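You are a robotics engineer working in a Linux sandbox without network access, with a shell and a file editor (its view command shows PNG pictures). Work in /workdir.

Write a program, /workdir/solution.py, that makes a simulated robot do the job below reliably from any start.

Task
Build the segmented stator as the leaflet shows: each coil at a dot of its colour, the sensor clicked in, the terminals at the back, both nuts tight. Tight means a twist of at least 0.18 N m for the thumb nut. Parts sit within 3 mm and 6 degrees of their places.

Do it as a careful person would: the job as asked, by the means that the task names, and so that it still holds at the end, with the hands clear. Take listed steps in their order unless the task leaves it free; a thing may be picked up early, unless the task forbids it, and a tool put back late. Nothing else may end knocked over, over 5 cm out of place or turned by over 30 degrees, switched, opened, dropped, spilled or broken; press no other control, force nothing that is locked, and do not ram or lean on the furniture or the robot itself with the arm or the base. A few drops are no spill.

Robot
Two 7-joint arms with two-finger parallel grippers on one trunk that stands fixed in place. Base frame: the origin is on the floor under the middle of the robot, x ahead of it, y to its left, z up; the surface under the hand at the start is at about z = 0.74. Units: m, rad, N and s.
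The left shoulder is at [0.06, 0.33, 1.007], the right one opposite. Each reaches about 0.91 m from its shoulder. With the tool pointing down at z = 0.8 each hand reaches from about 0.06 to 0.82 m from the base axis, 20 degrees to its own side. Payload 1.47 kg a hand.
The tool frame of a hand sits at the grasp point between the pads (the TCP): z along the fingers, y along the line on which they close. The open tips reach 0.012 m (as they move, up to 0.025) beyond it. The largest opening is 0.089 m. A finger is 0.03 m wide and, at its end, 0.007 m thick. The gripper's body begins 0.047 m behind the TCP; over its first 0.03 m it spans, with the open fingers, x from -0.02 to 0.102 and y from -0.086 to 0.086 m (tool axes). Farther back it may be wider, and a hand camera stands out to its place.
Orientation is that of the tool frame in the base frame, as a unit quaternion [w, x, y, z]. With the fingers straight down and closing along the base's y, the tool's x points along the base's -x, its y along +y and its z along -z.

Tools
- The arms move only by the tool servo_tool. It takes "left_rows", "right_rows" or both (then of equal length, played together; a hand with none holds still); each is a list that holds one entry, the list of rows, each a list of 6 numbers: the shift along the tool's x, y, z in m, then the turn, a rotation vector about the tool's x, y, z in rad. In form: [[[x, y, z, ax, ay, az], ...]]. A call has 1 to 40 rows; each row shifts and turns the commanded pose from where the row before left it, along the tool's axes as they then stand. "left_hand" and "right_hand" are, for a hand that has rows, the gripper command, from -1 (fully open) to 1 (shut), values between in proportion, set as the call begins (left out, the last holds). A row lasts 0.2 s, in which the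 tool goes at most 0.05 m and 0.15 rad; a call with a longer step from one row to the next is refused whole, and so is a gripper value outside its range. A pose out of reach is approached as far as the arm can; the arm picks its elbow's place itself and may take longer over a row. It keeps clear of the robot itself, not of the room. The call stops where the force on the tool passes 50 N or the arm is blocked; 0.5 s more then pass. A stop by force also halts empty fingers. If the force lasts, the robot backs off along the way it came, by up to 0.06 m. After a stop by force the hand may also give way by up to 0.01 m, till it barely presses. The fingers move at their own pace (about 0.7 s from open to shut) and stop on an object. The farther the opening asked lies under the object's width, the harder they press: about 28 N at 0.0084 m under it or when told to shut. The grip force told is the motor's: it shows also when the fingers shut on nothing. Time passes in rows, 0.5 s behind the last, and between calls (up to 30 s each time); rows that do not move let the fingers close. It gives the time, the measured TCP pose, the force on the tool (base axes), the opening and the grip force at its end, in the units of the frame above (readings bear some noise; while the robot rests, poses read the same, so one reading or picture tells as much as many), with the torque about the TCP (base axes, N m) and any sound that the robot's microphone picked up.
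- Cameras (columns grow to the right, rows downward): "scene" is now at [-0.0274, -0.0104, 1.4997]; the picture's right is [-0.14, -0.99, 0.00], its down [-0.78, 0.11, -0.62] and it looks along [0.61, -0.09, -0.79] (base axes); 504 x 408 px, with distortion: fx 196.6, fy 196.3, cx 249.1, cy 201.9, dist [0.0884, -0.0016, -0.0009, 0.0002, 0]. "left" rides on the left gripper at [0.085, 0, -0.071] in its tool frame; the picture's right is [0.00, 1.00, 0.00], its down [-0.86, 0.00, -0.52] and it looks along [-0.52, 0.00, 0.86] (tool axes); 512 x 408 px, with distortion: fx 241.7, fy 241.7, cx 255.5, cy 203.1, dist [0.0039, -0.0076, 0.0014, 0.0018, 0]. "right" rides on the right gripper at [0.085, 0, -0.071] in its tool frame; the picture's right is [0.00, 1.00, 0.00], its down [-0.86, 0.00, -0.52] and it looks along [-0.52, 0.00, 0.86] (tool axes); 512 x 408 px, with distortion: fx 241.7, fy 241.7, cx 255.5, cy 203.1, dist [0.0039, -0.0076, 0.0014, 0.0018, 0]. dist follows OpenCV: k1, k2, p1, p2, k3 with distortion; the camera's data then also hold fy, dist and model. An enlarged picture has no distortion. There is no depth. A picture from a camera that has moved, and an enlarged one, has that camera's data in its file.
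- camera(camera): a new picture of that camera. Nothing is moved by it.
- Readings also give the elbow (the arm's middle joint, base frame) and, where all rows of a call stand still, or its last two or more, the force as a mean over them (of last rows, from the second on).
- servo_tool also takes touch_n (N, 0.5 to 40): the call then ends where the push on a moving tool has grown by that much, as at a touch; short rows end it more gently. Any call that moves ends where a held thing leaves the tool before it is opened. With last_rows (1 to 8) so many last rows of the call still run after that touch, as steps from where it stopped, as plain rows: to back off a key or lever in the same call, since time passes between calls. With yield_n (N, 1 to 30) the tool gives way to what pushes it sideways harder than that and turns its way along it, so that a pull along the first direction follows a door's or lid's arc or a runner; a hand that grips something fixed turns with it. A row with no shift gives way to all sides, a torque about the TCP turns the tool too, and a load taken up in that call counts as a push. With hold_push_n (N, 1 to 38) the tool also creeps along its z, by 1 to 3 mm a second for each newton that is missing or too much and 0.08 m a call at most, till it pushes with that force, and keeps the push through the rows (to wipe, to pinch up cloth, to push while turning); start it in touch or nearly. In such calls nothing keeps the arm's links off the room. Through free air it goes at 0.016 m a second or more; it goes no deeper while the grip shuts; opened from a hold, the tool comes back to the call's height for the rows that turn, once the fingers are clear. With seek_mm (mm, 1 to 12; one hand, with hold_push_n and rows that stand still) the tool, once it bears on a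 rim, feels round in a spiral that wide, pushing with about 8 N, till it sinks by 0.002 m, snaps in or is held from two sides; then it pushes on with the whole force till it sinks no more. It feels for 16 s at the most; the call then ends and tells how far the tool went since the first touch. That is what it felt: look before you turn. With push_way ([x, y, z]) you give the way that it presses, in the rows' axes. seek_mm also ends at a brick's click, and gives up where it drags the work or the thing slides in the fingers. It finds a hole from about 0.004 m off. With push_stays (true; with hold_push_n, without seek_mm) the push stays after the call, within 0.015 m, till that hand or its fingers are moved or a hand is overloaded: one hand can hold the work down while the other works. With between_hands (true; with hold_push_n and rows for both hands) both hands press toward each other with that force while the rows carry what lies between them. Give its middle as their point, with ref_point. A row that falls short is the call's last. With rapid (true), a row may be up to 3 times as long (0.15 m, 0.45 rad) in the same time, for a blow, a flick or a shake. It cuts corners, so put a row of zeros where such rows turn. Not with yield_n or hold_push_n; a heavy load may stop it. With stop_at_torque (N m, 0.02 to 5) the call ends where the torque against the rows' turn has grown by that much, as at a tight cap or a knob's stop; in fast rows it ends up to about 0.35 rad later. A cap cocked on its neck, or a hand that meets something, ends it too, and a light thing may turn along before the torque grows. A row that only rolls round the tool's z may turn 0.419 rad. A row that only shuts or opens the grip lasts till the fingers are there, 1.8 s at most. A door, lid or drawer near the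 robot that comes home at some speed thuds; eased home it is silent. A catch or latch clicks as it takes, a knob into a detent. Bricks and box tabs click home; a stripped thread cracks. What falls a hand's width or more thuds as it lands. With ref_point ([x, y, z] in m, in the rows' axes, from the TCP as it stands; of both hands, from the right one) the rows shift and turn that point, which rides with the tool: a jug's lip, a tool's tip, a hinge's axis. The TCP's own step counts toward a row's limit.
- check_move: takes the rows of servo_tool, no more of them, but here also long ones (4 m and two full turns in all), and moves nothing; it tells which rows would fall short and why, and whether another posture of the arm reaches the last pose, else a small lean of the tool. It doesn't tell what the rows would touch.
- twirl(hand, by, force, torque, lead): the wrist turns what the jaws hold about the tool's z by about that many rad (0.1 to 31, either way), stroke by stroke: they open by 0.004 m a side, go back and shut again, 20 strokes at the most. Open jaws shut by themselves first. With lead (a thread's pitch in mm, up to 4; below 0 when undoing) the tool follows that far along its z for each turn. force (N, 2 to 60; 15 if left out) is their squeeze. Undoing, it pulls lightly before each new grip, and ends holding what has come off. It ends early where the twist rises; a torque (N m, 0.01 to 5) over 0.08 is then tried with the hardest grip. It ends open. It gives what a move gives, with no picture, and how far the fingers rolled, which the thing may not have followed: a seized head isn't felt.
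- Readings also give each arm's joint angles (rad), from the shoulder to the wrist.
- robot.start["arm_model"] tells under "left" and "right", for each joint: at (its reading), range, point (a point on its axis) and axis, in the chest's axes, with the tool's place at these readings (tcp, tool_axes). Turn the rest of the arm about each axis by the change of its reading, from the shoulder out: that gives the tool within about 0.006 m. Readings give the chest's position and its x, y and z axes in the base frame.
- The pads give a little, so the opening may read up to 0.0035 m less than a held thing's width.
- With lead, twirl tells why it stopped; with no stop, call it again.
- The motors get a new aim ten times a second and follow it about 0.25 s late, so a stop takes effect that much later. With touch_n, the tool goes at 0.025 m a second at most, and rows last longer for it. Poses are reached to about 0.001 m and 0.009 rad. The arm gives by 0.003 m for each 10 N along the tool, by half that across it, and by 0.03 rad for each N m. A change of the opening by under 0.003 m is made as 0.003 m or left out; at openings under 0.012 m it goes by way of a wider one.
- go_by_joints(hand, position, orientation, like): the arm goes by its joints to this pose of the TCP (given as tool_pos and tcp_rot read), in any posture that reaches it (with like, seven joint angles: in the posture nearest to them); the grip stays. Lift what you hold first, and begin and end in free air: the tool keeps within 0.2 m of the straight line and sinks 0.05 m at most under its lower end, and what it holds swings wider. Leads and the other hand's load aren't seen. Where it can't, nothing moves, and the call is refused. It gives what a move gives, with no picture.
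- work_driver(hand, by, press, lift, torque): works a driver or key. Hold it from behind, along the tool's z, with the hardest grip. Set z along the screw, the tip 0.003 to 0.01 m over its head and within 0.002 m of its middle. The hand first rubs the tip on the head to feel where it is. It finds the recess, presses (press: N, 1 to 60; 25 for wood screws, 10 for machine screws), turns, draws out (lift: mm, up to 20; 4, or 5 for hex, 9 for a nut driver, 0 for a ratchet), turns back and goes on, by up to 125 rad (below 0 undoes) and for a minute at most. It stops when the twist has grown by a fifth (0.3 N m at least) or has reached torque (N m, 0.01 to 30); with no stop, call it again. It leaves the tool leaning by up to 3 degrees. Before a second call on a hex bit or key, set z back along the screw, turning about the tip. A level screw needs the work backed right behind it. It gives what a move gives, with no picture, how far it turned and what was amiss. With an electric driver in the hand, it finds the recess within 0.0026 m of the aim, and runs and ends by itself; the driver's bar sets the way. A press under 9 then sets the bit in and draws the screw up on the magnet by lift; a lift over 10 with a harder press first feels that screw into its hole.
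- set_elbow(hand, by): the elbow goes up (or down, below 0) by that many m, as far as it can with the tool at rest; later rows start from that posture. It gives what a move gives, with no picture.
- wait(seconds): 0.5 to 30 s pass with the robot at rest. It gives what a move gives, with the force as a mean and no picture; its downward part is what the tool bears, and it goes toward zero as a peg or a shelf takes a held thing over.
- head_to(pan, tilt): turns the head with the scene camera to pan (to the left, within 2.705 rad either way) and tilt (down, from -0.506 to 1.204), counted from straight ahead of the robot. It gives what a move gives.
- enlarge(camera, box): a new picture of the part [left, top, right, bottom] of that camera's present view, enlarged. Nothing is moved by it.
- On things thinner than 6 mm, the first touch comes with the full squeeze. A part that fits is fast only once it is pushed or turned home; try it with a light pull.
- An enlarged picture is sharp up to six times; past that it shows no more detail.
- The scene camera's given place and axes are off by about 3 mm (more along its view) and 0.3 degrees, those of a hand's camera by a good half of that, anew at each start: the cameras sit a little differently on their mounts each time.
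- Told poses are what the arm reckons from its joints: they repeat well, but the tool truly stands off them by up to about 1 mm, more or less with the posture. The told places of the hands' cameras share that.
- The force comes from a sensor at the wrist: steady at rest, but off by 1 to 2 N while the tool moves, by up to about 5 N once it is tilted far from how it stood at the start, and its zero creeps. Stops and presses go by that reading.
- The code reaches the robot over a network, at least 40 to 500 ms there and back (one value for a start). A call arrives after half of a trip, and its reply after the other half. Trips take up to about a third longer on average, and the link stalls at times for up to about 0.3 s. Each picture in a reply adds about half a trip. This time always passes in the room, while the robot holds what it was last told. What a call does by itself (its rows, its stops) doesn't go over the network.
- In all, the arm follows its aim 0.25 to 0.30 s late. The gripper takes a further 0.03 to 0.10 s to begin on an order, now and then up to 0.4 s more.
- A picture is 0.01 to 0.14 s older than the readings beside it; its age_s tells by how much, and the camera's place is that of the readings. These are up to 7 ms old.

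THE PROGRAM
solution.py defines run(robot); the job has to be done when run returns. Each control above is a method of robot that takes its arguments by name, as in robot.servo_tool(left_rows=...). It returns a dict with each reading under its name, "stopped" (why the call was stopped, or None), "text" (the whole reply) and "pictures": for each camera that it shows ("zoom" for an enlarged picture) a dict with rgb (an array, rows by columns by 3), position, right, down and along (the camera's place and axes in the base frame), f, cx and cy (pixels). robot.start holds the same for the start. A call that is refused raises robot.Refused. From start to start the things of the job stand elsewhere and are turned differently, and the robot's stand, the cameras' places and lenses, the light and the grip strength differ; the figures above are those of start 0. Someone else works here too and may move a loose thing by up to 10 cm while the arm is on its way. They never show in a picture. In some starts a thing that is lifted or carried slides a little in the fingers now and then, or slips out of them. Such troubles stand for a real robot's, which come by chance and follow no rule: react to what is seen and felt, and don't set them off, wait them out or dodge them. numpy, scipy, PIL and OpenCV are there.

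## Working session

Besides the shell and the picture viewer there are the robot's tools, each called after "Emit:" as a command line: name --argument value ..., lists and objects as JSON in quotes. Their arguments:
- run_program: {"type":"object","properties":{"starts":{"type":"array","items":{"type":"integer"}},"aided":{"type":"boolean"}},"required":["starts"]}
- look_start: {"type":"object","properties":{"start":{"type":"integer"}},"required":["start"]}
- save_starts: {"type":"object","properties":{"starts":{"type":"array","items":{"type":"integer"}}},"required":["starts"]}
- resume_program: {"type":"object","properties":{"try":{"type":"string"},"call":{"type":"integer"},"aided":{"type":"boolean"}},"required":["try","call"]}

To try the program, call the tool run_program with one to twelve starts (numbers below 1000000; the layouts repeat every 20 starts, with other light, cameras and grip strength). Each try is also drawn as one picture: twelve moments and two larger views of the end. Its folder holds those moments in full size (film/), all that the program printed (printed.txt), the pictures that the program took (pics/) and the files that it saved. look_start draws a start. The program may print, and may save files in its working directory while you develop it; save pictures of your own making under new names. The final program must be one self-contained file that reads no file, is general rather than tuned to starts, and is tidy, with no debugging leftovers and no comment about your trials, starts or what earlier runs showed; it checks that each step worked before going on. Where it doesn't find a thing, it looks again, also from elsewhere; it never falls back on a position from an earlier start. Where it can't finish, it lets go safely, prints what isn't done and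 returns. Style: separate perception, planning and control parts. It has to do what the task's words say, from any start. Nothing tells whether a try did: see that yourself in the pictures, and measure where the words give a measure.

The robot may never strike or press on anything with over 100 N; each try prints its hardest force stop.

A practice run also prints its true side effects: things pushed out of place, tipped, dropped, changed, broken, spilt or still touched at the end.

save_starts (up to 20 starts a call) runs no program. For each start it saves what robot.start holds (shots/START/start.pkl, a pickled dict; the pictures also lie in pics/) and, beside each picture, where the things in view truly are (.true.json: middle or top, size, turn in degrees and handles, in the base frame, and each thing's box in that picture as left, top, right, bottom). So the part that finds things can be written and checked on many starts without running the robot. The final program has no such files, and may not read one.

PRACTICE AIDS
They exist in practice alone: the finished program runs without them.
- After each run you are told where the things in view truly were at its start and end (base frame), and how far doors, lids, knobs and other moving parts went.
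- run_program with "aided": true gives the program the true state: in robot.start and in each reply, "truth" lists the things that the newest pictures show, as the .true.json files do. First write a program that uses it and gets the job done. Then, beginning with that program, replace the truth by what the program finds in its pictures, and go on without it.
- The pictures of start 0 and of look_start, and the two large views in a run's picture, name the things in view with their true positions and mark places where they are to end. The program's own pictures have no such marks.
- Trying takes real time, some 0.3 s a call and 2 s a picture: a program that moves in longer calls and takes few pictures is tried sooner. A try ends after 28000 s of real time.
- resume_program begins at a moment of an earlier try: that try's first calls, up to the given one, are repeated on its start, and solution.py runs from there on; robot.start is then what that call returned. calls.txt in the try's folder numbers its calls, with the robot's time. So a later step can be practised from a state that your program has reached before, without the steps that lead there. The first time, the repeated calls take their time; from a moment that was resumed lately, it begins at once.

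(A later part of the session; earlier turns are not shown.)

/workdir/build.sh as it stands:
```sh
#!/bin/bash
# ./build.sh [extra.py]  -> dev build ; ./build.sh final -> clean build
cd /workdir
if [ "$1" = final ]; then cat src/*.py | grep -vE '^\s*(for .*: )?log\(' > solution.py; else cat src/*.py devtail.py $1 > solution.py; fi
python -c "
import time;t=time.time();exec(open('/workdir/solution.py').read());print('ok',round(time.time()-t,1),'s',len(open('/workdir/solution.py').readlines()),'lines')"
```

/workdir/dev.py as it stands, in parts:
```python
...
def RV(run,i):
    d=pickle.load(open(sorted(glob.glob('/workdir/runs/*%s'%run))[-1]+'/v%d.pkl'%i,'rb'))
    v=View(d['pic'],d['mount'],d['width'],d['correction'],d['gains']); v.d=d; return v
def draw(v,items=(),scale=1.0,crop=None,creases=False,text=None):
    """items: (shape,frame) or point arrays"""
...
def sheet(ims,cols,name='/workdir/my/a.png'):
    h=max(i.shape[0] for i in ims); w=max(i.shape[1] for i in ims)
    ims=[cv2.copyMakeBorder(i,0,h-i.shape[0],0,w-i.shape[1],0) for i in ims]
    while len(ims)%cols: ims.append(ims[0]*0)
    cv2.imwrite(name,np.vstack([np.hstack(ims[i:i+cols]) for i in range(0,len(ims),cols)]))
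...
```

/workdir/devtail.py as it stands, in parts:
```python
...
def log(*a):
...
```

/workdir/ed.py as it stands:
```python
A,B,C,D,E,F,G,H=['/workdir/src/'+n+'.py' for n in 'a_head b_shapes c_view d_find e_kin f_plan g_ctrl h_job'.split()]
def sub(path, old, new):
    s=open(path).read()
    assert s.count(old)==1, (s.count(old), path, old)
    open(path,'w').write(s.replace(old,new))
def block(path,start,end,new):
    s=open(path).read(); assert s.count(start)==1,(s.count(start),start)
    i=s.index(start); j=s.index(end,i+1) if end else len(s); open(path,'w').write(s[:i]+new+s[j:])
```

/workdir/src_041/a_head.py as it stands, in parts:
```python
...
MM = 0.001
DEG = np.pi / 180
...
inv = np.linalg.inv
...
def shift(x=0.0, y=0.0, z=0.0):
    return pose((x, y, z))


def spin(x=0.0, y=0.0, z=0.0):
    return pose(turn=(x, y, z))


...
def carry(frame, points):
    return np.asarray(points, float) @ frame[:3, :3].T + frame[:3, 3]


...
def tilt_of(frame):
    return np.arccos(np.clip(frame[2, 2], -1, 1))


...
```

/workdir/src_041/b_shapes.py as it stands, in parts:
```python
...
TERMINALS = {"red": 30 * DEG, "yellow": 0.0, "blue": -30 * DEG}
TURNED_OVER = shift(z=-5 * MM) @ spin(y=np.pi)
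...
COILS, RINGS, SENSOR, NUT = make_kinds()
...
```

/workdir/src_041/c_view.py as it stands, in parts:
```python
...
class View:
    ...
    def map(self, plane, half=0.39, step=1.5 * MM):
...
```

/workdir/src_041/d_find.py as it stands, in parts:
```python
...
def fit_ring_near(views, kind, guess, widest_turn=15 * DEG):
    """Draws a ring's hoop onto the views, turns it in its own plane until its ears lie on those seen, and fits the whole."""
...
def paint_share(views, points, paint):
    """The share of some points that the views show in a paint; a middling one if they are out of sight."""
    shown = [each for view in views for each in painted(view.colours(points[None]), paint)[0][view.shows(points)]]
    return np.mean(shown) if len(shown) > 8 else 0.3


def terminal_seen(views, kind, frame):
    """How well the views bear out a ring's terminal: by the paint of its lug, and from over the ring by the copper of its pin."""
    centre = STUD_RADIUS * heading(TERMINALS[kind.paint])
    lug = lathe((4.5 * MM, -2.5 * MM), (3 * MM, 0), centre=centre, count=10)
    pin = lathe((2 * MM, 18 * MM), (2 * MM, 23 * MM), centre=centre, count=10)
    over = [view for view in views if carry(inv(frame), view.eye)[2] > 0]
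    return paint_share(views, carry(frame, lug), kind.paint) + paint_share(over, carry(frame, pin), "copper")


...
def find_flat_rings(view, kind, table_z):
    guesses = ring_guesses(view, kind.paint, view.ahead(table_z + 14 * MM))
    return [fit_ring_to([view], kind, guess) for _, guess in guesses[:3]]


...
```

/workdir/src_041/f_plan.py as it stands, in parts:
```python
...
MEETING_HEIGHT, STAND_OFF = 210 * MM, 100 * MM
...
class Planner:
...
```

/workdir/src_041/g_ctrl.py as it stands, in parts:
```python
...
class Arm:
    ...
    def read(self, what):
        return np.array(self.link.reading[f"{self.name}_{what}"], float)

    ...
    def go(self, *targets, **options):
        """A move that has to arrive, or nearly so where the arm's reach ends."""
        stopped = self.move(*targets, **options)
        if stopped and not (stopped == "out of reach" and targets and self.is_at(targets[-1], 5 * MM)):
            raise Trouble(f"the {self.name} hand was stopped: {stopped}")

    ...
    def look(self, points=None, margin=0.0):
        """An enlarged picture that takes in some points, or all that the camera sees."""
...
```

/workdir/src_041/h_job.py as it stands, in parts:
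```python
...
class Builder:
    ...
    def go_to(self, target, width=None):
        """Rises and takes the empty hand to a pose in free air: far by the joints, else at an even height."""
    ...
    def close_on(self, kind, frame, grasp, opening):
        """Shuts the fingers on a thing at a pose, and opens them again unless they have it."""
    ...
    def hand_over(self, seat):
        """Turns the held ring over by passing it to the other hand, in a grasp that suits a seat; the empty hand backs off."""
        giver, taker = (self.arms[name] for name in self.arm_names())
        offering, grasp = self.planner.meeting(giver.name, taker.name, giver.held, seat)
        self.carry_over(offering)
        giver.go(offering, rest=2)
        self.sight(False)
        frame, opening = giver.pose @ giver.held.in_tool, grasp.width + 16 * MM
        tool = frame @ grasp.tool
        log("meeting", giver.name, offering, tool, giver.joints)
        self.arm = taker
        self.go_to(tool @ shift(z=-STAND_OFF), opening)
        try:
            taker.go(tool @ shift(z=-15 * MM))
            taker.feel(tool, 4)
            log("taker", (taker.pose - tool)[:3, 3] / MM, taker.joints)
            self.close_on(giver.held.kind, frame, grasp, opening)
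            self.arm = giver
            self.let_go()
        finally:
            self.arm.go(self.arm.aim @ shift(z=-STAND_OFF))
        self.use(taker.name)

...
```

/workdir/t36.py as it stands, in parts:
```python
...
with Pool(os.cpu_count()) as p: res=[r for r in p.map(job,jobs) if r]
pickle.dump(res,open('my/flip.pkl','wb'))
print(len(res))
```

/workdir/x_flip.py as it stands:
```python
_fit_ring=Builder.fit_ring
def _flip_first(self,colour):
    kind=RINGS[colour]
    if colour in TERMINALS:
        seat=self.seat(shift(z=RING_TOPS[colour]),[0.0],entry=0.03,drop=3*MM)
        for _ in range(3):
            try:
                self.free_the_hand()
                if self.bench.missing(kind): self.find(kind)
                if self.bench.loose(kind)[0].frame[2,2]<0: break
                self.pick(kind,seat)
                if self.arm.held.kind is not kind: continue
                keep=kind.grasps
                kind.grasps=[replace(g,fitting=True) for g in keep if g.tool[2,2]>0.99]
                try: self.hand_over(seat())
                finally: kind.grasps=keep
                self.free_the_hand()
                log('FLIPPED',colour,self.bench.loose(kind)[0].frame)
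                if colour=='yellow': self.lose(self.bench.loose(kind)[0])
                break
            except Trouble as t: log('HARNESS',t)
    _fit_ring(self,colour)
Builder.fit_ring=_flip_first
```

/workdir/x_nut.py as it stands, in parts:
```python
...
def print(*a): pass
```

```bash
cd /workdir && grep -hE "^\[[0-9]+ c[0-9]+ v[0-9]+\] (red|yellow|blue) ring" runs/04[01]_*/log.txt | cut -c1-100; cat > t39.py <<'EOF'
from dev import *
import re,os
from multiprocessing import Pool
def job(d):
    out=[]
    lines=open(d+'/log.txt').read().splitlines()
    cal=[int(re.match(r'\[\d+ c\d+ v(\d+)',l)[1]) for l in lines if '] cal ' in l]
    if len(cal)<2: return out
    for i in range(cal[0]+1,cal[0]+7):
        v=RV(os.path.basename(d),i)
        if v.d['arm']!='right': continue
        for c in TERMINALS:
            for t in find_flat_rings(v,RINGS[c],0.74):
                if t.support>0.55: out.append((d,i,c,round(t.support,2),round(tilt_of(t.frame)/DEG)))
    return out
with Pool(2) as p: res=sum(p.map(job,sorted(glob.glob('runs/03[89]_start*'))),[])
print(len(res)); print([r for r in res if r[4]>45])
EOF
time python t39.py
```

```text
[130 c81 v22] yellow ring <[499.6, -214.0, 753.4] y-14.9 t5.5> 0.98
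[130 c81 v22] blue ring <[546.6, -545.4, 754.6] y-58.1 t10.2> 1.00
[130 c81 v22] red ring <[350.1, -552.9, 759.1] y138.5 t1.0> 0.99
[152 c81 v22] yellow ring <[508.4, -311.0, 757.8] y-7.8 t1.4> 1.00
[152 c81 v22] blue ring <[599.1, -559.3, 754.5] y105.0 t7.8> 0.99
[152 c81 v22] red ring <[372.7, -615.6, 753.5] y-58.8 t9.1> 1.00
[127 c81 v22] yellow ring <[616.5, -139.3, 757.5] y-41.0 t1.3> 0.98
[127 c81 v22] blue ring <[636.0, -349.1, 754.1] y-4.9 t9.6> 0.99
[127 c81 v22] red ring <[405.0, -484.2, 754.2] y-134.0 t7.4> 1.00
[132 c81 v22] yellow ring <[576.6, -336.6, 754.2] y98.2 t7.5> 0.99
[132 c81 v22] blue ring <[569.5, -571.6, 753.5] y-146.5 t6.6> 1.00
[132 c81 v22] red ring <[300.6, -515.5, 758.1] y-118.8 t9.9> 0.99
[154 c81 v22] yellow ring <[508.6, -311.1, 757.8] y-7.9 t1.6> 1.00
[154 c81 v22] blue ring <[599.2, -559.4, 754.5] y105.0 t7.7> 1.00
[154 c81 v22] red ring <[372.5, -615.7, 753.7] y-58.9 t9.1> 1.00
200
[('runs/038_start603', 12, 'yellow', np.float64(0.79), 176), ('runs/039_start611', 9, 'blue', np.float64(0.99), 171)]
real	0m49.356s
user	1m32.287s
sys	0m1.351s
```

```bash
cd /workdir && cat > t35.py <<'EOF'
from dev import *
ims=[]
for run,i,c in (('038_start603',12,'yellow'),('039_start611',9,'blue')):
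    v=RV(run,i); t=max(find_flat_rings(v,RINGS[c],0.74),key=lambda t:t.support)
    print([round(terminal_seen([v],RINGS[c],t.frame@f@spin(z=y)),2) for f in (np.eye(4),TURNED_OVER) for y in (0,np.pi)])
    ims.append(draw(v,[(RINGS[c].shape,t.frame)],1.5,700,text=i))
sheet(ims,2)
EOF
python t35.py
```

```text
[np.float64(0.7), np.float64(0.3), np.float64(0.0), np.float64(0.5)]
[np.float64(0.3), np.float64(0.3), np.float64(0.0), np.float64(0.25)]
```

View /workdir/my/a.png

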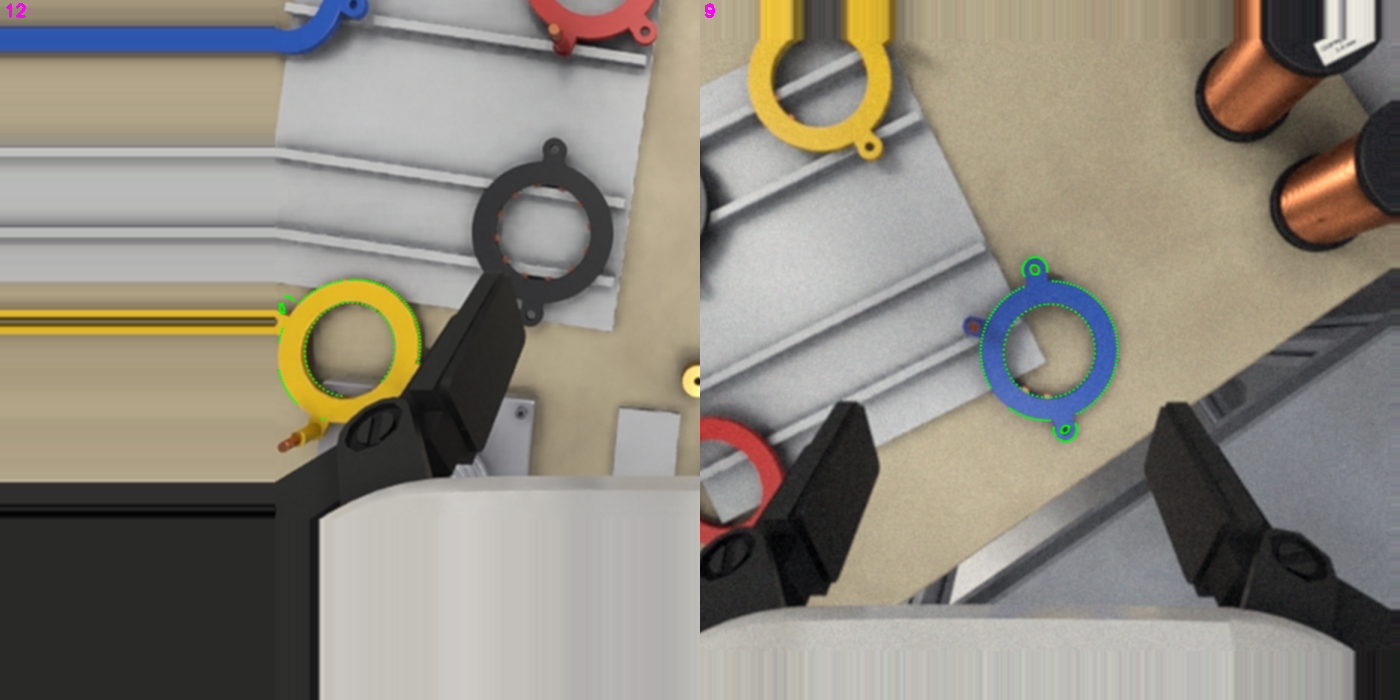

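```bash
cd /workdir && python - <<'EOF'
from ed import *
sub(D,'''kind.paint) + paint_share(over, carry(frame, pin), "copper")''','''kind.paint) * (1 + paint_share(over, carry(frame, pin), "copper"))''')
import pickle,numpy as np
np.set_printoptions(precision=2,suppress=True,linewidth=200)
for x in pickle.load(open('my/flip.pkl','rb')):
    t=np.where(x[6]<0,0.3,x[6]); s=t[:,0]*(1+t[:,1])
    if s[0]<s[1:].max()+0.25: print(x[:4],round(x[4],2),s)
EOF
python t39.py
cat > x_flip2.py <<'EOF'
exec_marker=0
_over=Planner.overturning
def _leaning(self,thing,arms,picks):
    want=(8,7,8)[list(TERMINALS).index(thing.kind.paint)]
    some=[p for p in picks if p[0].cost==want]
    return _over(self,thing,arms,some) or _over(self,thing,arms,[p for p in picks if p[0].cost>6]) or _over(self,thing,arms,picks)
Planner.overturning=_leaning
EOF
cat x_flip.py x_flip2.py > x_flip3.py; ./build.sh x_flip3.py
```

```text
('030_start416', 99, 'seated', 'blue') 0.88 [0.39 0.3  0.   0.  ]
('030_start418', 89, 'seated', 'blue') 0.88 [0.39 0.3  0.   0.  ]
('036_start417', 77, 'seated', 'blue') 0.89 [0.39 0.3  0.   0.  ]
('036_start500', 81, 'seated', 'yellow') 0.88 [0.39 0.   0.   0.39]
('036_start508', 94, 'seen', 'blue') 0.82 [0.   1.75 0.   0.  ]
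('036_start526', 113, 'seen', 'red') 0.82 [0.  1.5 0.  0. ]
('038_start604', 75, 'seated', 'yellow') 0.79 [1.39 0.   0.   1.17]
('039_start610', 93, 'seated', 'blue') 0.9 [0.39 0.3  0.   0.  ]
('039_start611', 75, 'seen', 'blue') 0.84 [0. 2. 0. 0.]
('039_start616', 103, 'seated', 'blue') 0.89 [0.39 0.3  0.   0.  ]
('039_start617', 75, 'seen', 'blue') 0.87 [0.   1.75 0.   0.  ]
('039_start617', 77, 'seated', 'blue') 0.9 [0.39 0.3  0.   0.  ]
('039_start618', 105, 'seen', 'blue') 0.8 [0.  0.  0.  1.3]
('039_start618', 111, 'seen', 'blue') 0.92 [0.  0.  1.3 0. ]
('039_start618', 114, 'seen', 'blue') 0.9 [0.  0.  1.3 0. ]
('039_start618', 116, 'seated', 'blue') 0.89 [0.   0.39 1.3  0.  ]
('039_start618', 118, 'seen', 'blue') 0.85 [0.  0.  0.  1.3]
('039_start618', 123, 'seen', 'blue') 0.92 [0.  0.  0.  1.3]
('039_start618', 129, 'seen', 'blue') 0.88 [0.  0.  0.  1.3]
('039_start618', 134, 'seen', 'blue') 0.92 [0.  0.  0.  1.3]
('039_start618', 139, 'seen', 'blue') 0.92 [0.  0.  0.  1.3]
('039_start618', 145, 'seen', 'blue') 0.93 [0.  0.  0.  1.3]
200
[('runs/038_start603', 12, 'yellow', np.float64(0.79), 176)]
ok 0.6 s 2568 lines
```

Emit:
run_program --starts '[607,611]' --aided true

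```text
start 607: the program ran to its end; ended at 1829 s after 810 calls; force stops 0; side effects: none; picture: runs/042_start607/film.png
truly, at the start (base frame, m): red coil segment middle [0.292, 0.345, 0.77], turned 5.0 degrees; red coil segment middle [0.298, 0.288, 0.77], turned 8.0 degrees; yellow coil segment middle [0.348, 0.35, 0.77], turned 2.0 degrees; yellow coil segment middle [0.353, 0.293, 0.77], turned 5.0 degrees; blue coil segment middle [0.404, 0.355, 0.77], turned -1.0 degrees; blue coil segment middle [0.409, 0.297, 0.77], turned 2.0 degrees; red coil segment middle [0.303, 0.23, 0.77], turned 11.0 degrees; red coil segment middle [0.308, 0.172, 0.77], turned 14.0 degrees; yellow coil segment middle [0.358, 0.235, 0.77], turned 8.0 degrees; yellow coil segment middle [0.364, 0.177, 0.77], turned 11.0 degrees; blue coil segment middle [0.414, 0.24, 0.77], turned 5.0 degrees; blue coil segment middle [0.419, 0.182, 0.77], turned 8.0 degrees; black bus ring middle [0.345, -0.21, 0.756], turned -90.0 degrees; red bus ring middle [0.411, -0.479, 0.763], turned 84.0 degrees; yellow bus ring middle [0.52, -0.138, 0.768], turned 81.0 degrees; blue bus ring middle [0.622, -0.325, 0.757], turned 110.0 degrees
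truly, at the end (base frame, m): red coil segment middle [0.524, -0.038, 0.778], turned -45.0 degrees; red coil segment middle [0.506, -0.049, 0.778], turned -75.0 degrees; yellow coil segment middle [0.533, -0.02, 0.778], turned -15.0 degrees; yellow coil segment middle [0.456, -0.02, 0.778], turned -165.0 degrees; blue coil segment middle [0.485, -0.048, 0.778], turned -105.0 degrees; blue coil segment middle [0.467, -0.038, 0.778], turned -136.0 degrees; red coil segment middle [0.466, 0.019, 0.778], turned 136.0 degrees; red coil segment middle [0.485, 0.029, 0.778], turned 106.0 degrees; yellow coil segment middle [0.456, 0.001, 0.778], turned 165.0 degrees; yellow coil segment middle [0.534, 0.0, 0.778], turned 15.0 degrees; blue coil segment middle [0.505, 0.029, 0.778], turned 75.0 degrees; blue coil segment middle [0.524, 0.018, 0.778], turned 45.0 degrees; black bus ring middle [0.496, -0.01, 0.806], turned -90.0 degrees; red bus ring middle [0.501, -0.01, 0.823], turned -90.0 degrees; yellow bus ring middle [0.504, -0.01, 0.828], turned -90.0 degrees; blue bus ring middle [0.501, -0.01, 0.833], turned -90.0 degrees
Trying again: the red coil has left the fingers.
Trying again: the fingers closed to 24 mm at the red ring.
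Trying again: the fingers closed to 0 mm at the red ring.
The stator is built.

start 611: the program ran to its end; ended at 1823 s after 711 calls; force stops 0; side effects: none; picture: runs/042_start611/film.png
truly, at the start (base frame, m): red coil segment middle [0.246, 0.224, 0.77], turned 5.0 degrees; red coil segment middle [0.251, 0.166, 0.77], turned 8.0 degrees; yellow coil segment middle [0.302, 0.228, 0.77], turned 2.0 degrees; yellow coil segment middle [0.307, 0.17, 0.77], turned 5.0 degrees; blue coil segment middle [0.358, 0.233, 0.77], turned -1.0 degrees; blue coil segment middle [0.363, 0.175, 0.77], turned 2.0 degrees; red coil segment middle [0.255, 0.108, 0.77], turned 11.0 degrees; red coil segment middle [0.26, 0.05, 0.77], turned 14.0 degrees; yellow coil segment middle [0.311, 0.113, 0.77], turned 8.0 degrees; yellow coil segment middle [0.316, 0.055, 0.77], turned 11.0 degrees; blue coil segment middle [0.367, 0.117, 0.77], turned 5.0 degrees; blue coil segment middle [0.372, 0.059, 0.77], turned 8.0 degrees; black bus ring middle [0.344, -0.375, 0.756], turned -98.0 degrees; red bus ring middle [0.262, -0.595, 0.762], turned 137.0 degrees; yellow bus ring middle [0.527, -0.375, 0.768], turned -88.0 degrees; blue bus ring middle [0.543, -0.654, 0.763], turned 67.0 degrees
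truly, at the end (base frame, m): red coil segment middle [0.474, -0.188, 0.778], turned -45.0 degrees; red coil segment middle [0.456, -0.199, 0.778], turned -73.0 degrees; yellow coil segment middle [0.484, -0.17, 0.778], turned -15.0 degrees; yellow coil segment middle [0.406, -0.17, 0.778], turned -166.0 degrees; blue coil segment middle [0.435, -0.199, 0.778], turned -105.0 degrees; blue coil segment middle [0.417, -0.188, 0.778], turned -135.0 degrees; red coil segment middle [0.417, -0.131, 0.778], turned 136.0 degrees; red coil segment middle [0.435, -0.122, 0.778], turned 105.0 degrees; yellow coil segment middle [0.407, -0.15, 0.778], turned 165.0 degrees; yellow coil segment middle [0.484, -0.149, 0.778], turned 14.0 degrees; blue coil segment middle [0.455, -0.121, 0.778], turned 75.0 degrees; blue coil segment middle [0.473, -0.132, 0.778], turned 45.0 degrees; black bus ring middle [0.445, -0.16, 0.806], turned -90.0 degrees; red bus ring middle [0.45, -0.16, 0.823], turned -90.0 degrees; yellow bus ring middle [0.454, -0.16, 0.828], turned -90.0 degrees; blue bus ring middle [0.449, -0.16, 0.833], turned -90.0 degrees
Trying again: the blue ring is no longer where it was seen.
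The stator is built.
```

```bash
cd /workdir && for s in 607 611; do echo == $s; sed -n '/STATE red_ring/,/STATE grey_ring/p' runs/042_start$s/log.txt | grep -E "TROUBLE|HARNESS|FLIPPED|found|meeting|seated|late|grip|width|taker|held" | cut -c1-150 | grep -B3 -A7 -E "grip .* (7|8)\.00 |TROUBLE" | head -48; done
```

```text
== 607
[834 c470 v83] width 20.00 [1.5, 0.0, 1.2]
[852 c478 v84] held 0.95 [0.27, 0.12, 1.33] [0.02, -0.68, -0.36] 20.00 [0.87, 0.55, 0.18, 1.71, -0.12, 0.89, -2.57]
[858 c481 v84] FLIPPED red <[345.2, -210.5, 777.6] y0.0 t180.0>
[884 c494 v86] grip red ring right 8.00 8.00 left 0.10 [-0.8, 0.3, 0.4] [0.17, 0.31, -0.13, 2.29, 0.32, 1.26, 0.02]
[886 c495 v86] width 17.30 [-0.7, -0.1, 0.4]
[893 c499 v87] held 0.66 [11.54, 0.94, -10.11] [8.49, 1.69, 7.87] 17.30 [0.18, 0.17, 0.17, 2.0, 0.84, 0.91, -1.74]
[893 c499 v87] meeting right <[540.7, -41.8, 962.9] y-90.0 t139.9> <[451.6, 3.3, 974.3] y77.7 t91.7> [0.18, 0.17, 0.17, 2.0, 0.84, 0.91, -1.74]
[905 c504 v87] taker [0.27, -0.15, -0.08] [0.04, 0.19, 0.19, 2.36, 1.71, 1.4, -2.36]
[906 c505 v87] width 23.70 [3.4, -0.1, 0.9]
[909 c507 v87] TROUBLE the fingers closed to 24 mm at the red ring
[923 c513 v88] held 0.64 [-2.08, -0.33, 2.12] [-3.26, -0.18, -2.45] 17.30 [0.39, -0.06, 0.52, 2.72, -1.25, 0.93, -0.62]
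[947 c527 v90] grip red ring right 8.00 8.00 left -0.44 [0.2, -0.4, -1.9] [0.59, -0.12, 0.12, 2.92, -2.06, 0.56, -0.47]
[948 c528 v90] width 17.90 [0.4, -2.7, -1.6]
[957 c532 v91] held 0.43 [7.35, 12.35, -7.65] [10.35, 0.81, 8.44] 17.90 [0.5, 0.17, -0.18, 1.99, 0.89, 0.95, -1.77]
[957 c532 v91] meeting right <[540.7, -41.2, 963.7] y-90.1 t140.0> <[463.1, 0.3, 971.4] y76.5 t90.8> [0.5, 0.17, -0.18, 1.99, 0.89, 0.95, -1.77]
[969 c537 v91] taker [0.31, 1.17, -0.65] [0.08, 0.23, 0.15, 2.33, 1.74, 1.4, -2.33]
[970 c538 v91] width 0.00 [0.0, 1.1, 0.5]
[973 c540 v91] TROUBLE the fingers closed to 0 mm at the red ring
[987 c546 v92] held 0.54 [-1.27, -15.14, -1.9] [13.2, 0.58, 7.03] 17.90 [0.85, 0.01, 0.08, 2.64, -1.08, 1.05, -0.56]
[1009 c553 v92] late [-1.38, 0.91, -0.36]
[1029 c561 v94] grip red ring right 8.00 8.00 left 0.8318 [-0.1, 2.5, 3.2] [0.62, 0.25, 0.16, 2.42, -0.88, 1.03, -0.53]
[1030 c562 v94] width 18.40 [1.9, 0.2, 0.6]
[1038 c566 v95] held 0.61 [7.13, -2.04, -10.32] [-1.77, -2.19, -2.27] 18.40 [0.3, 0.17, 0.03, 1.99, 0.86, 0.92, -1.75]
[1038 c566 v95] meeting right <[540.7, -41.8, 962.5] y-90.1 t140.2> <[447.6, -2.4, 958.5] y93.5 t87.8> [0.3, 0.17, 0.03, 1.99, 0.86, 0.92, -1.75]
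[1050 c571 v95] taker [-0.1, -0.34, -0.41] [0.07, 0.26, 0.18, 2.38, 1.78, 1.45, -2.7]
[1051 c572 v95] width 22.10 [3.4, 0.1, 0.6]
[1070 c580 v96] held 0.8636 [-2.87, -0.62, -1.11] [-0.03, -2.2, 8.6] 20.50 [0.8, 0.51, -0.15, 1.59, 0.09, 1.05, 1.42]
[1078 c585 v97] seated red ring 0.8428 <[0.9, -0.1, -0.4] y-0.1 t0.3>
--
[1118 c605 v100] width 20.50 [-2.6, -1.2, -2.3]
[1131 c611 v100] HARNESS the yellow ring has left the fingers
[1145 c622 v104] found yellow ring <[354.6, 138.7, 752.6] y92.3 t170.1> 0.92
[1172 c631 v106] grip yellow ring right 7.00 8.75 left 0.8537 [1.3, 0.4, -0.3] [1.46, 0.75, -0.3, 1.58, -0.22, 1.27, 2.3]
[1173 c632 v106] width 19.60 [1.2, 0.5, -0.4]
[1185 c637 v107] held 0.96 [2.3, -1.03, 1.86] [-1.92, -0.61, 3.3] 19.60 [0.38, 0.66, -0.39, 1.76, 1.55, 2.07, 2.54]
[1185 c637 v107] meeting right <[508.3, -44.1, 993.1] y-142.4 t83.4> <[447.5, 1.6, 953.5] y85.4 t90.1> [0.38, 0.66, -0.39, 1.76, 1.55, 2.07, 2.54]
[1196 c642 v107] taker [-0.05, 0.06, -0.26] [0.08, 0.25, 0.16, 2.37, 1.74, 1.43, -2.56]
[1197 c643 v107] width 20.00 [1.7, 0.5, 0.9]
[1214 c651 v108] held 0.94 [-0.37, 0.26, 1.49] [0.14, -0.21, -0.27] 20.00 [0.79, 0.51, -0.15, 1.59, 0.09, 1.06, 1.4]
[1221 c656 v109] seated yellow ring 0.8114 <[0.3, -0.0, -0.3] y-0.3 t0.1>
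--
[1267 c680 v112] width 20.70 [0.7, 0.2, 1.1]
[1286 c688 v113] held 0.8878 [-0.37, -0.38, 1.6] [0.18, -0.45, -0.2] 20.50 [0.89, 0.55, 0.15, 1.7, -0.1, 0.9, -2.58]
[1291 c691 v113] FLIPPED blue <[345.2, -210.5, 777.6] y0.0 t180.0>
[1319 c702 v115] grip blue ring left 8.00 8.00 left -0.67 [0.7, 0.3, 0.6] [0.04, 1.1, 0.92, 1.68, 0.2, 0.95, -1.92]
[1320 c703 v115] width 17.90 [0.8, 0.3, 0.6]
[1331 c707 v116] held 0.94 [-4.17, -0.59, -5.88] [7.11, 0.72, -3.77] 17.90 [-0.7, 1.67, 1.79, 2.65, 0.41, -1.28, -0.09]
[1331 c707 v116] meeting left <[493.7, 41.5, 997.4] y39.2 t101.5> <[443.8, -0.1, 956.5] y-82.1 t88.3> [-0.7, 1.67, 1.79, 2.65, 0.41, -1.28, -0.09]
== 611
[811 c407 v68] width 20.50 [1.4, -0.2, 0.9]
[833 c415 v69] held 0.95 [0.4356, 0.2316, 0.7011] [-0.09, -0.39, -0.18] 20.50 [1.25, 1.17, -0.28, 0.62, 0.26, 1.36, 1.09]
[839 c418 v69] FLIPPED red <[344.1, -375.4, 776.9] y0.0 t180.0>
[868 c431 v71] grip red ring right 8.00 8.00 left 0.24 [-0.1, 0.3, 0.5] [-0.43, 0.41, 0.44, 2.2, -0.51, 1.33, 2.96]
[869 c432 v71] width 17.60 [0.0, 1.0, 0.6]
[880 c436 v72] held 0.94 [-4.88, 0.74, -4.24] [-5.68, -0.02, 4.0] 17.60 [0.26, -0.24, 0.29, 2.58, 2.83, 0.62, -1.1]
[880 c436 v72] meeting right <[483.7, -42.2, 997.0] y-38.9 t101.5> <[522.5, 1.4, 945.3] y83.2 t89.7> [0.26, -0.24, 0.29, 2.58, 2.83, 0.62, -1.1]
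[892 c441 v72] taker [-0.22, 0.1, -0.22] [0.06, 0.45, 0.15, 2.11, 1.7, 1.42, -2.45]
[894 c442 v72] width 20.50 [0.7, -0.6, 1.1]
[918 c451 v73] held 0.97 [-0.22, 0.2, 0.62] [0.02, -0.25, 0.29] 20.50 [1.24, 0.56, -0.34, 1.55, 0.2, 1.08, 2.68]
[927 c456 v74] seated red ring 0.92 <[-0.0, -0.3, -0.6] y0.2 t0.3>
--
[999 c487 v78] held 0.95 [0.1179, -0.1436, 0.8821] [0.0, -0.43, -0.5] 20.50 [1.15, 1.2, 0.06, 0.56, -0.06, 1.39, -1.97]
[1006 c490 v78] FLIPPED yellow <[344.1, -375.4, 776.9] y0.0 t180.0>
[1027 c504 v82] found yellow ring <[343.1, -372.8, 759.8] y-154.2 t172.4> 0.94
[1056 c515 v84] grip yellow ring right 7.00 7.00 left -0.06 [0.1, 0.1, 0.2] [-0.18, 0.01, -0.07, 2.61, -0.12, 0.82, -0.14]
[1058 c516 v84] width 19.20 [0.6, -0.1, 2.1]
[1067 c520 v85] held 0.8613 [-4.97, -0.47, 1.5] [-2.42, 0.21, -5.98] 19.20 [0.1, 0.26, 0.11, 2.07, 1.35, 1.12, -2.24]
[1067 c520 v85] meeting right <[540.7, -43.8, 950.7] y-90.0 t114.8> <[449.1, -0.4, 939.2] y97.0 t90.2> [0.1, 0.26, 0.11, 2.07, 1.35, 1.12, -2.24]
[1080 c525 v85] taker [-0.22, 0.23, 0.0] [0.05, 0.29, 0.19, 2.37, 1.76, 1.4, -2.78]
[1081 c526 v85] width 20.50 [-0.2, 0.3, 1.0]
[1101 c534 v86] held 0.95 [0.5173, -0.2224, 0.7187] [0.07, -0.48, -0.8] 20.50 [1.0, 0.66, -0.04, 1.34, 0.03, 1.15, 0.42]
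[1110 c539 v87] seated yellow ring 0.8947 <[-0.6, 0.1, -0.1] y0.2 t0.4>
--
[1163 c563 v90] width 19.80 [1.2, -0.6, 0.9]
[1182 c571 v91] held 0.92 [0.2371, 0.3553, 0.7204] [-0.09, -0.23, -0.05] 19.80 [1.16, 1.13, 0.04, 0.68, -0.04, 1.33, -1.69]
[1188 c574 v91] FLIPPED blue <[344.1, -375.4, 776.9] y0.0 t180.0>
[1205 c580 v93] TROUBLE the blue ring is no longer where it was seen
[1229 c593 v97] found blue ring <[344.4, -373.8, 759.5] y6.9 t172.5> 0.90
[1259 c604 v99] grip blue ring right 8.00 8.00 left 0.25 [0.1, -0.1, 0.3] [0.42, -0.63, -1.32, 3.11, 0.5, 0.38, 1.1]
[1260 c605 v99] width 19.20 [0.1, -0.4, 0.4]
[1276 c610 v100] held 0.7100 [8.66, 1.23, -12.74] [7.79, -1.06, 5.62] 18.90 [2.21, -0.92, -1.61, 2.03, -0.43, 0.74, -0.89]
[1276 c610 v100] meeting right <[540.9, -41.8, 963.7] y-89.5 t139.9> <[451.3, -2.9, 973.1] y81.2 t89.1> [2.21, -0.92, -1.61, 2.03, -0.43, 0.74, -0.89]
[1288 c615 v100] taker [0.1, -0.55, 0.36] [0.04, 0.21, 0.21, 2.37, 1.78, 1.41, -2.44]
[1290 c616 v100] width 22.70 [2.6, 0.1, 0.2]
[1308 c624 v101] held 0.93 [-2.59, 0.15, -1.4] [0.23, -1.51, 10.41] 20.50 [0.85, 0.53, 0.15, 1.56, -0.09, 1.06, -0.26]
[1316 c629 v102] seated blue ring 0.90 <[-0.6, -0.2, -0.4] y0.0 t0.4>
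```

```bash
cd /workdir && python - <<'EOF'
from ed import *
block(H,'''        frame, opening = giver.pose @''','''            taker.go(tool @ shift(z=-15''','''        kind, frame, opening = giver.held.kind, giver.pose @ giver.held.in_tool, grasp.width + 16 * MM
        log("meeting", giver.name, offering, frame, giver.joints)
        self.arm = taker
        self.go_to(frame @ grasp.tool @ shift(z=-STAND_OFF), opening)
        fit = fit_ring_near([taker.look(carry(frame, kind.shape.points), 0.03)], kind, frame)
        log("offered", fit.support, inv(frame) @ fit.frame)
        frame = fit.frame if fit.support > 0.5 else frame
        tool = frame @ grasp.tool
        try:
''')
sub(H,'self.close_on(giver.held.kind, frame','self.close_on(kind, frame')
EOF
./build.sh x_flip3.py; sed -n '/def hand_over/,/def pick/p' src/h_job.py
```

```text
ok 0.9 s 2571 lines
    def hand_over(self, seat):
        """Turns the held ring over by passing it to the other hand, in a grasp that suits a seat; the empty hand backs off."""
        giver, taker = (self.arms[name] for name in self.arm_names())
        offering, grasp = self.planner.meeting(giver.name, taker.name, giver.held, seat)
        self.carry_over(offering)
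        giver.go(offering, rest=2)
        self.sight(False)
        kind, frame, opening = giver.held.kind, giver.pose @ giver.held.in_tool, grasp.width + 16 * MM
        log("meeting", giver.name, offering, frame, giver.joints)
        self.arm = taker
        self.go_to(frame @ grasp.tool @ shift(z=-STAND_OFF), opening)
        fit = fit_ring_near([taker.look(carry(frame, kind.shape.points), 0.03)], kind, frame)
        log("offered", fit.support, inv(frame) @ fit.frame)
        frame = fit.frame if fit.support > 0.5 else frame
        tool = frame @ grasp.tool
        try:
            taker.go(tool @ shift(z=-15 * MM))
            taker.feel(tool, 4)
            log("taker", (taker.pose - tool)[:3, 3] / MM, taker.joints)
            self.close_on(kind, frame, grasp, opening)
            self.arm = giver
            self.let_go()
        finally:
            self.arm.go(self.arm.aim @ shift(z=-STAND_OFF))
        self.use(taker.name)

    def pick(self, kind, seat):
```

Emit:
run_program --starts '[607,615]' --aided true

```text
start 607: the program ran to its end; ended at 2065 s after 927 calls; force stops 0; side effects: none; picture: runs/043_start607/film.png
truly, at the start (base frame, m): red coil segment middle [0.292, 0.345, 0.77], turned 5.0 degrees; red coil segment middle [0.298, 0.288, 0.77], turned 8.0 degrees; yellow coil segment middle [0.348, 0.35, 0.77], turned 2.0 degrees; yellow coil segment middle [0.353, 0.293, 0.77], turned 5.0 degrees; blue coil segment middle [0.404, 0.355, 0.77], turned -1.0 degrees; blue coil segment middle [0.409, 0.297, 0.77], turned 2.0 degrees; red coil segment middle [0.303, 0.23, 0.77], turned 11.0 degrees; red coil segment middle [0.308, 0.172, 0.77], turned 14.0 degrees; yellow coil segment middle [0.358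, 0.235, 0.77], turned 8.0 degrees; yellow coil segment middle [0.364, 0.177, 0.77], turned 11.0 degrees; blue coil segment middle [0.414, 0.24, 0.77], turned 5.0 degrees; blue coil segment middle [0.419, 0.182, 0.77], turned 8.0 degrees; black bus ring middle [0.345, -0.21, 0.756], turned -90.0 degrees; red bus ring middle [0.411, -0.479, 0.763], turned 84.0 degrees; yellow bus ring middle [0.52, -0.138, 0.768], turned 81.0 degrees; blue bus ring middle [0.622, -0.325, 0.757], turned 110.0 degrees
truly, at the end (base frame, m): red coil segment middle [0.523, -0.038, 0.778], turned -44.0 degrees; red coil segment middle [0.506, -0.049, 0.778], turned -75.0 degrees; yellow coil segment middle [0.534, -0.021, 0.778], turned -16.0 degrees; yellow coil segment middle [0.457, -0.021, 0.778], turned -165.0 degrees; blue coil segment middle [0.485, -0.049, 0.778], turned -104.0 degrees; blue coil segment middle [0.467, -0.038, 0.778], turned -134.0 degrees; red coil segment middle [0.467, 0.019, 0.778], turned 135.0 degrees; red coil segment middle [0.484, 0.028, 0.778], turned 105.0 degrees; yellow coil segment middle [0.456, 0.001, 0.778], turned 165.0 degrees; yellow coil segment middle [0.534, 0.0, 0.778], turned 14.0 degrees; blue coil segment middle [0.506, 0.029, 0.778], turned 75.0 degrees; blue coil segment middle [0.524, 0.019, 0.778], turned 44.0 degrees; black bus ring middle [0.495, -0.01, 0.806], turned -90.0 degrees; red bus ring middle [0.501, -0.01, 0.823], turned -90.0 degrees; yellow bus ring middle [0.505, -0.01, 0.828], turned -90.0 degrees; blue bus ring middle [0.501, -0.01, 0.833], turned -90.0 degrees
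Trying again: the blue coil has left the fingers.
Trying again: the blue coil has left the fingers.
Trying again: the blue coil is no longer where it was seen.
Trying again: the blue coil has left the fingers.
Trying again: the yellow ring has left the fingers.
Trying again: the grey ring is no longer where it was seen.
The stator is built.

start 615: the program ran to its end; ended at 1809 s after 799 calls; force stops 0; side effects: none; picture: runs/043_start615/film.png
truly, at the start (base frame, m): red coil segment middle [0.317, 0.224, 0.77], turned -6.0 degrees; red coil segment middle [0.311, 0.167, 0.77], turned -3.0 degrees; yellow coil segment middle [0.372, 0.219, 0.77], turned -9.0 degrees; yellow coil segment middle [0.366, 0.161, 0.77], turned -6.0 degrees; blue coil segment middle [0.428, 0.213, 0.77], turned -12.0 degrees; blue coil segment middle [0.422, 0.156, 0.77], turned -9.0 degrees; red coil segment middle [0.305, 0.109, 0.77], turned 0.0 degrees; red coil segment middle [0.299, 0.051, 0.77], turned 3.0 degrees; yellow coil segment middle [0.361, 0.103, 0.77], turned -3.0 degrees; yellow coil segment middle [0.355, 0.046, 0.77], turned 0.0 degrees; blue coil segment middle [0.416, 0.098, 0.77], turned -6.0 degrees; blue coil segment middle [0.411, 0.04, 0.77], turned -3.0 degrees; black bus ring middle [0.338, -0.32, 0.756], turned -93.0 degrees; red bus ring middle [0.297, -0.545, 0.764], turned -72.0 degrees; yellow bus ring middle [0.608, -0.288, 0.762], turned -88.0 degrees; blue bus ring middle [0.495, -0.554, 0.767], turned 78.0 degrees
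truly, at the end (base frame, m): red coil segment middle [0.523, -0.138, 0.778], turned -45.0 degrees; red coil segment middle [0.506, -0.148, 0.778], turned -74.0 degrees; yellow coil segment middle [0.534, -0.12, 0.778], turned -15.0 degrees; yellow coil segment middle [0.456, -0.12, 0.778], turned -166.0 degrees; blue coil segment middle [0.485, -0.149, 0.778], turned -105.0 degrees; blue coil segment middle [0.466, -0.138, 0.778], turned -135.0 degrees; red coil segment middle [0.467, -0.081, 0.778], turned 134.0 degrees; red coil segment middle [0.485, -0.071, 0.778], turned 105.0 degrees; yellow coil segment middle [0.457, -0.1, 0.778], turned 164.0 degrees; yellow coil segment middle [0.534, -0.1, 0.778], turned 15.0 degrees; blue coil segment middle [0.505, -0.072, 0.778], turned 74.0 degrees; blue coil segment middle [0.524, -0.082, 0.778], turned 44.0 degrees; black bus ring middle [0.496, -0.11, 0.806], turned -90.0 degrees; red bus ring middle [0.501, -0.11, 0.823], turned -90.0 degrees; yellow bus ring middle [0.505, -0.11, 0.828], turned -90.0 degrees; blue bus ring middle [0.501, -0.11, 0.833], turned -90.0 degrees
Trying again: the fingers closed to 0 mm at the blue ring.
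Trying again: the blue ring is no longer where it was seen.
Trying again: the fingers closed to 0 mm at the blue ring.
Trying again: the blue ring is no longer where it was seen.
The stator is built.
```

```bash
cd /workdir && for s in 607 615; do echo == $s; grep -E "offered|grip .* ring .* (7|8)\.00 " runs/043_start$s/log.txt | cut -c1-100; done; sed -n '/FLIPPED blue/,/STATE grey_ring/p' runs/043_start615/log.txt | cut -c1-170
```

```text
== 607
[1128 c600 v121] offered 0.92 <[0.2, -0.9, 1.3] y0.0 t0.8>
[1174 c623 v124] grip red ring left 8.00 8.79 left -0.99 [0.5, 0.0, 1.3] [0.44, 0.47, -0.07, 2.3, -1
[1192 c632 v126] offered 0.96 <[-1.5, -0.3, 0.2] y-0.1 t0.3>
[1260 c667 v132] offered 0.8833 <[-0.3, 0.1, 2.2] y0.3 t0.6>
[1322 c703 v139] grip yellow ring left 7.00 8.08 left 0.08 [1.0, 0.1, 1.1] [-0.18, 0.31, 0.03, 2.33,
[1342 c712 v141] offered 0.92 <[-0.3, 0.3, -0.1] y-0.1 t0.4>
[1455 c774 v153] offered 0.93 <[1.0, 0.3, 1.5] y0.2 t0.3>
[1511 c799 v156] grip blue ring left 8.00 8.00 left -0.86 [0.6, 0.1, 0.3] [0.06, 1.11, 0.91, 1.65, 0
[1531 c808 v158] offered 0.96 <[-0.1, -1.3, 0.4] y-0.1 t0.2>
== 615
[723 c401 v69] offered 0.96 <[-0.9, 0.2, 1.4] y0.2 t0.5>
[790 c429 v72] grip red ring right 8.00 8.00 left 0.25 [-0.6, -0.3, -0.3] [-0.66, -0.22, 0.14, 3.03,
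[815 c439 v74] offered 0.95 <[-11.2, -3.8, 1.4] y-1.3 t2.9>
[884 c476 v80] offered 0.96 <[0.6, 0.3, 2.0] y0.1 t0.5>
[966 c515 v87] grip yellow ring right 7.00 7.00 left -0.50 [-0.8, -0.3, -0.3] [-0.33, -0.16, 0.48, 2
[984 c524 v89] offered 0.95 <[-0.3, -0.4, -1.2] y0.4 t0.4>
[1054 c561 v95] offered 0.93 <[0.5, 0.3, 1.8] y0.2 t0.4>
[1111 c588 v98] grip blue ring right 8.00 8.00 left 0.21 [-0.3, -0.6, -0.3] [-0.08, -0.12, 0.52, 2.8
[1129 c597 v100] offered 0.09 <[-0.9, 0.8, 3.0] y0.7 t3.1>
[1210 c640 v109] grip blue ring right 8.00 8.00 left 0.7886 [-0.6, -0.2, 0.0] [-0.36, -0.1, 0.54, 2.
[1230 c650 v111] offered 0.10 <[-0.5, 0.2, 4.1] y1.2 t2.1>
[1308 c691 v120] grip blue ring right 8.00 8.00 left 0.21 [-0.8, 0.1, 0.0] [-0.42, -0.05, 0.69, 2.75
[1325 c700 v122] offered 0.95 <[-7.5, 4.2, -1.1] y-7.7 t0.5>
[1082 c575 v96] FLIPPED blue <[338.6, -319.4, 778.2] y0.0 t180.0>
[1101 c585 v98] seen blue ring <[338.7, -327.6, 758.8] y-96.9 t169.1> 0.7178 [0.11, -8.27, -19.38]
[1101 c585 v98] post None
[1111 c588 v98] grip blue ring right 8.00 8.00 left 0.21 [-0.3, -0.6, -0.3] [-0.08, -0.12, 0.52, 2.87, -1.38, 0.65, -0.43]
[1112 c589 v98] width 18.80 [-0.3, -0.3, -0.1]
[1120 c593 v99] held 0.59 [15.4, 10.0, -19.08] [10.72, -1.12, 9.0] 18.80 [0.16, 0.18, 0.19, 1.99, 0.83, 0.9, -1.74]
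[1120 c593 v99] meeting right <[540.8, -41.7, 963.7] y-90.1 t140.1> <[506.3, -20.3, 974.6] y-46.1 t91.2> [0.16, 0.18, 0.19, 1.99, 0.83, 0.9, -1.74]
[1129 c597 v100] offered 0.09 <[-0.9, 0.8, 3.0] y0.7 t3.1>
[1132 c599 v100] taker [0.46, 1.11, -0.04] [0.08, 0.21, 0.15, 2.33, 1.75, 1.43, -2.32]
[1134 c600 v100] width 0.00 [1.0, -0.8, 0.7]
[1137 c602 v100] TROUBLE the fingers closed to 0 mm at the blue ring
[1150 c608 v101] held 0.43 [18.59, -13.62, -23.11] [-3.22, 1.88, -5.71] 18.80 [-0.06, -0.31, 0.58, 2.92, -1.29, 0.68, -0.69]
[1156 c610 v101] put [0.0, 0.0] height 0.00 left 0.58 [-0.4, -0.4, -0.8] [0.49, 1.04]
[1165 c618 v103] seen blue ring <[334.4, -319.0, 772.5] y128.0 t177.2> 0.04 [-4.19, 0.37, -5.67]
[1165 c618 v103] TROUBLE the blue ring is no longer where it was seen
[1182 c631 v107] check thumb nut <[306.0, -164.6, 753.1] y-112.1 t0.7> [0.8077, 0.8955, 0.9645]
[1182 c631 v107] found blue ring <[374.1, -359.7, 755.8] y-78.6 t167.3> 0.8539
[1200 c637 v109] seen blue ring <[374.0, -360.0, 755.0] y-81.7 t167.8> 0.8826 [-0.07, -0.36, -0.85]
[1200 c637 v109] post None
[1210 c640 v109] grip blue ring right 8.00 8.00 left 0.7886 [-0.6, -0.2, 0.0] [-0.36, -0.1, 0.54, 2.85, -1.88, 0.48, -0.32]
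[1211 c641 v109] width 19.20 [-0.4, -2.3, 0.3]
[1220 c646 v110] held 0.56 [15.62, 5.44, -19.61] [-12.02, -0.97, -9.01] 18.80 [0.08, 0.17, 0.27, 2.0, 0.81, 0.9, -1.73]
[1220 c646 v110] meeting right <[540.7, -42.7, 963.0] y-90.5 t139.9> <[501.2, -21.4, 976.1] y-61.0 t91.0> [0.08, 0.17, 0.27, 2.0, 0.81, 0.9, -1.73]
[1230 c650 v111] offered 0.10 <[-0.5, 0.2, 4.1] y1.2 t2.1>
[1233 c652 v111] taker [0.1, 0.81, 0.12] [0.08, 0.27, 0.14, 2.33, 1.73, 1.45, -2.87]
[1235 c653 v111] width 0.00 [0.5, -1.2, 0.3]
[1238 c655 v111] TROUBLE the fingers closed to 0 mm at the blue ring
[1252 c661 v112] held 0.35 [0.91, 19.76, -4.19] [3.89, -0.35, -1.43] 18.80 [0.05, -0.15, 0.48, 2.79, -1.12, 0.9, -0.66]
[1257 c663 v112] put [0.0, 0.0] height 0.00 left 0.8942 [0.3, -1.2, 2.4] [1.6, 0.2]
[1266 c669 v114] seen blue ring <[342.9, -321.4, 782.6] y-130.0 t171.3> 0.05 [4.3, -2.09, 4.4]
[1266 c669 v114] TROUBLE the blue ring is no longer where it was seen
[1283 c682 v118] check thumb nut <[306.0, -164.6, 753.1] y-112.1 t0.7> [0.8252, 0.9104, 0.9858]
[1283 c682 v118] found blue ring <[331.1, -350.0, 760.0] y-66.6 t162.9> 0.8846
[1300 c688 v120] seen blue ring <[331.1, -350.4, 758.8] y-66.8 t163.6> 0.8984 [-0.0, -0.33, -1.14]
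[1300 c688 v120] post None
[1308 c691 v120] grip blue ring right 8.00 8.00 left 0.21 [-0.8, 0.1, 0.0] [-0.42, -0.05, 0.69, 2.75, -0.95, 0.71, -0.63]
[1309 c692 v120] width 19.20 [-0.8, 0.0, -0.5]
[1316 c696 v121] held 0.8080 [9.64, 0.31, -9.69] [9.67, -0.44, 10.23] 19.20 [-0.17, 0.2, 0.54, 2.0, 0.75, 0.87, -1.7]
[1316 c696 v121] meeting right <[540.8, -42.1, 962.8] y-89.3 t140.0> <[494.9, -19.0, 963.8] y-47.3 t90.6> [-0.17, 0.2, 0.54, 2.0, 0.75, 0.87, -1.7]
[1325 c700 v122] offered 0.95 <[-7.5, 4.2, -1.1] y-7.7 t0.5>
[1328 c702 v122] taker [-0.08, -0.05, -0.43] [0.08, 0.25, 0.15, 2.35, 1.72, 1.44, -2.5]
[1329 c703 v122] width 20.40 [0.3, -1.4, 0.1]
[1346 c711 v123] held 0.8488 [-0.46, -0.15, 0.04] [0.01, -0.08, -0.2] 20.40 [0.89, 0.62, -0.04, 1.4, 0.02, 1.12, 0.33]
[1346 c711 v123] dots 2 [0.17, -0.36, -0.02] -0.01 0.03
[1351 c713 v123] put [0.0, 0.0] height 1.00 left -0.32 [-0.1, -0.7, -1.3] [0.03, -0.49]
[1353 c716 v124] seated blue ring 0.8850 <[0.4, -0.5, -0.2] y-0.0 t0.1>
[1353 c716 v124] STATE grey_ring
```

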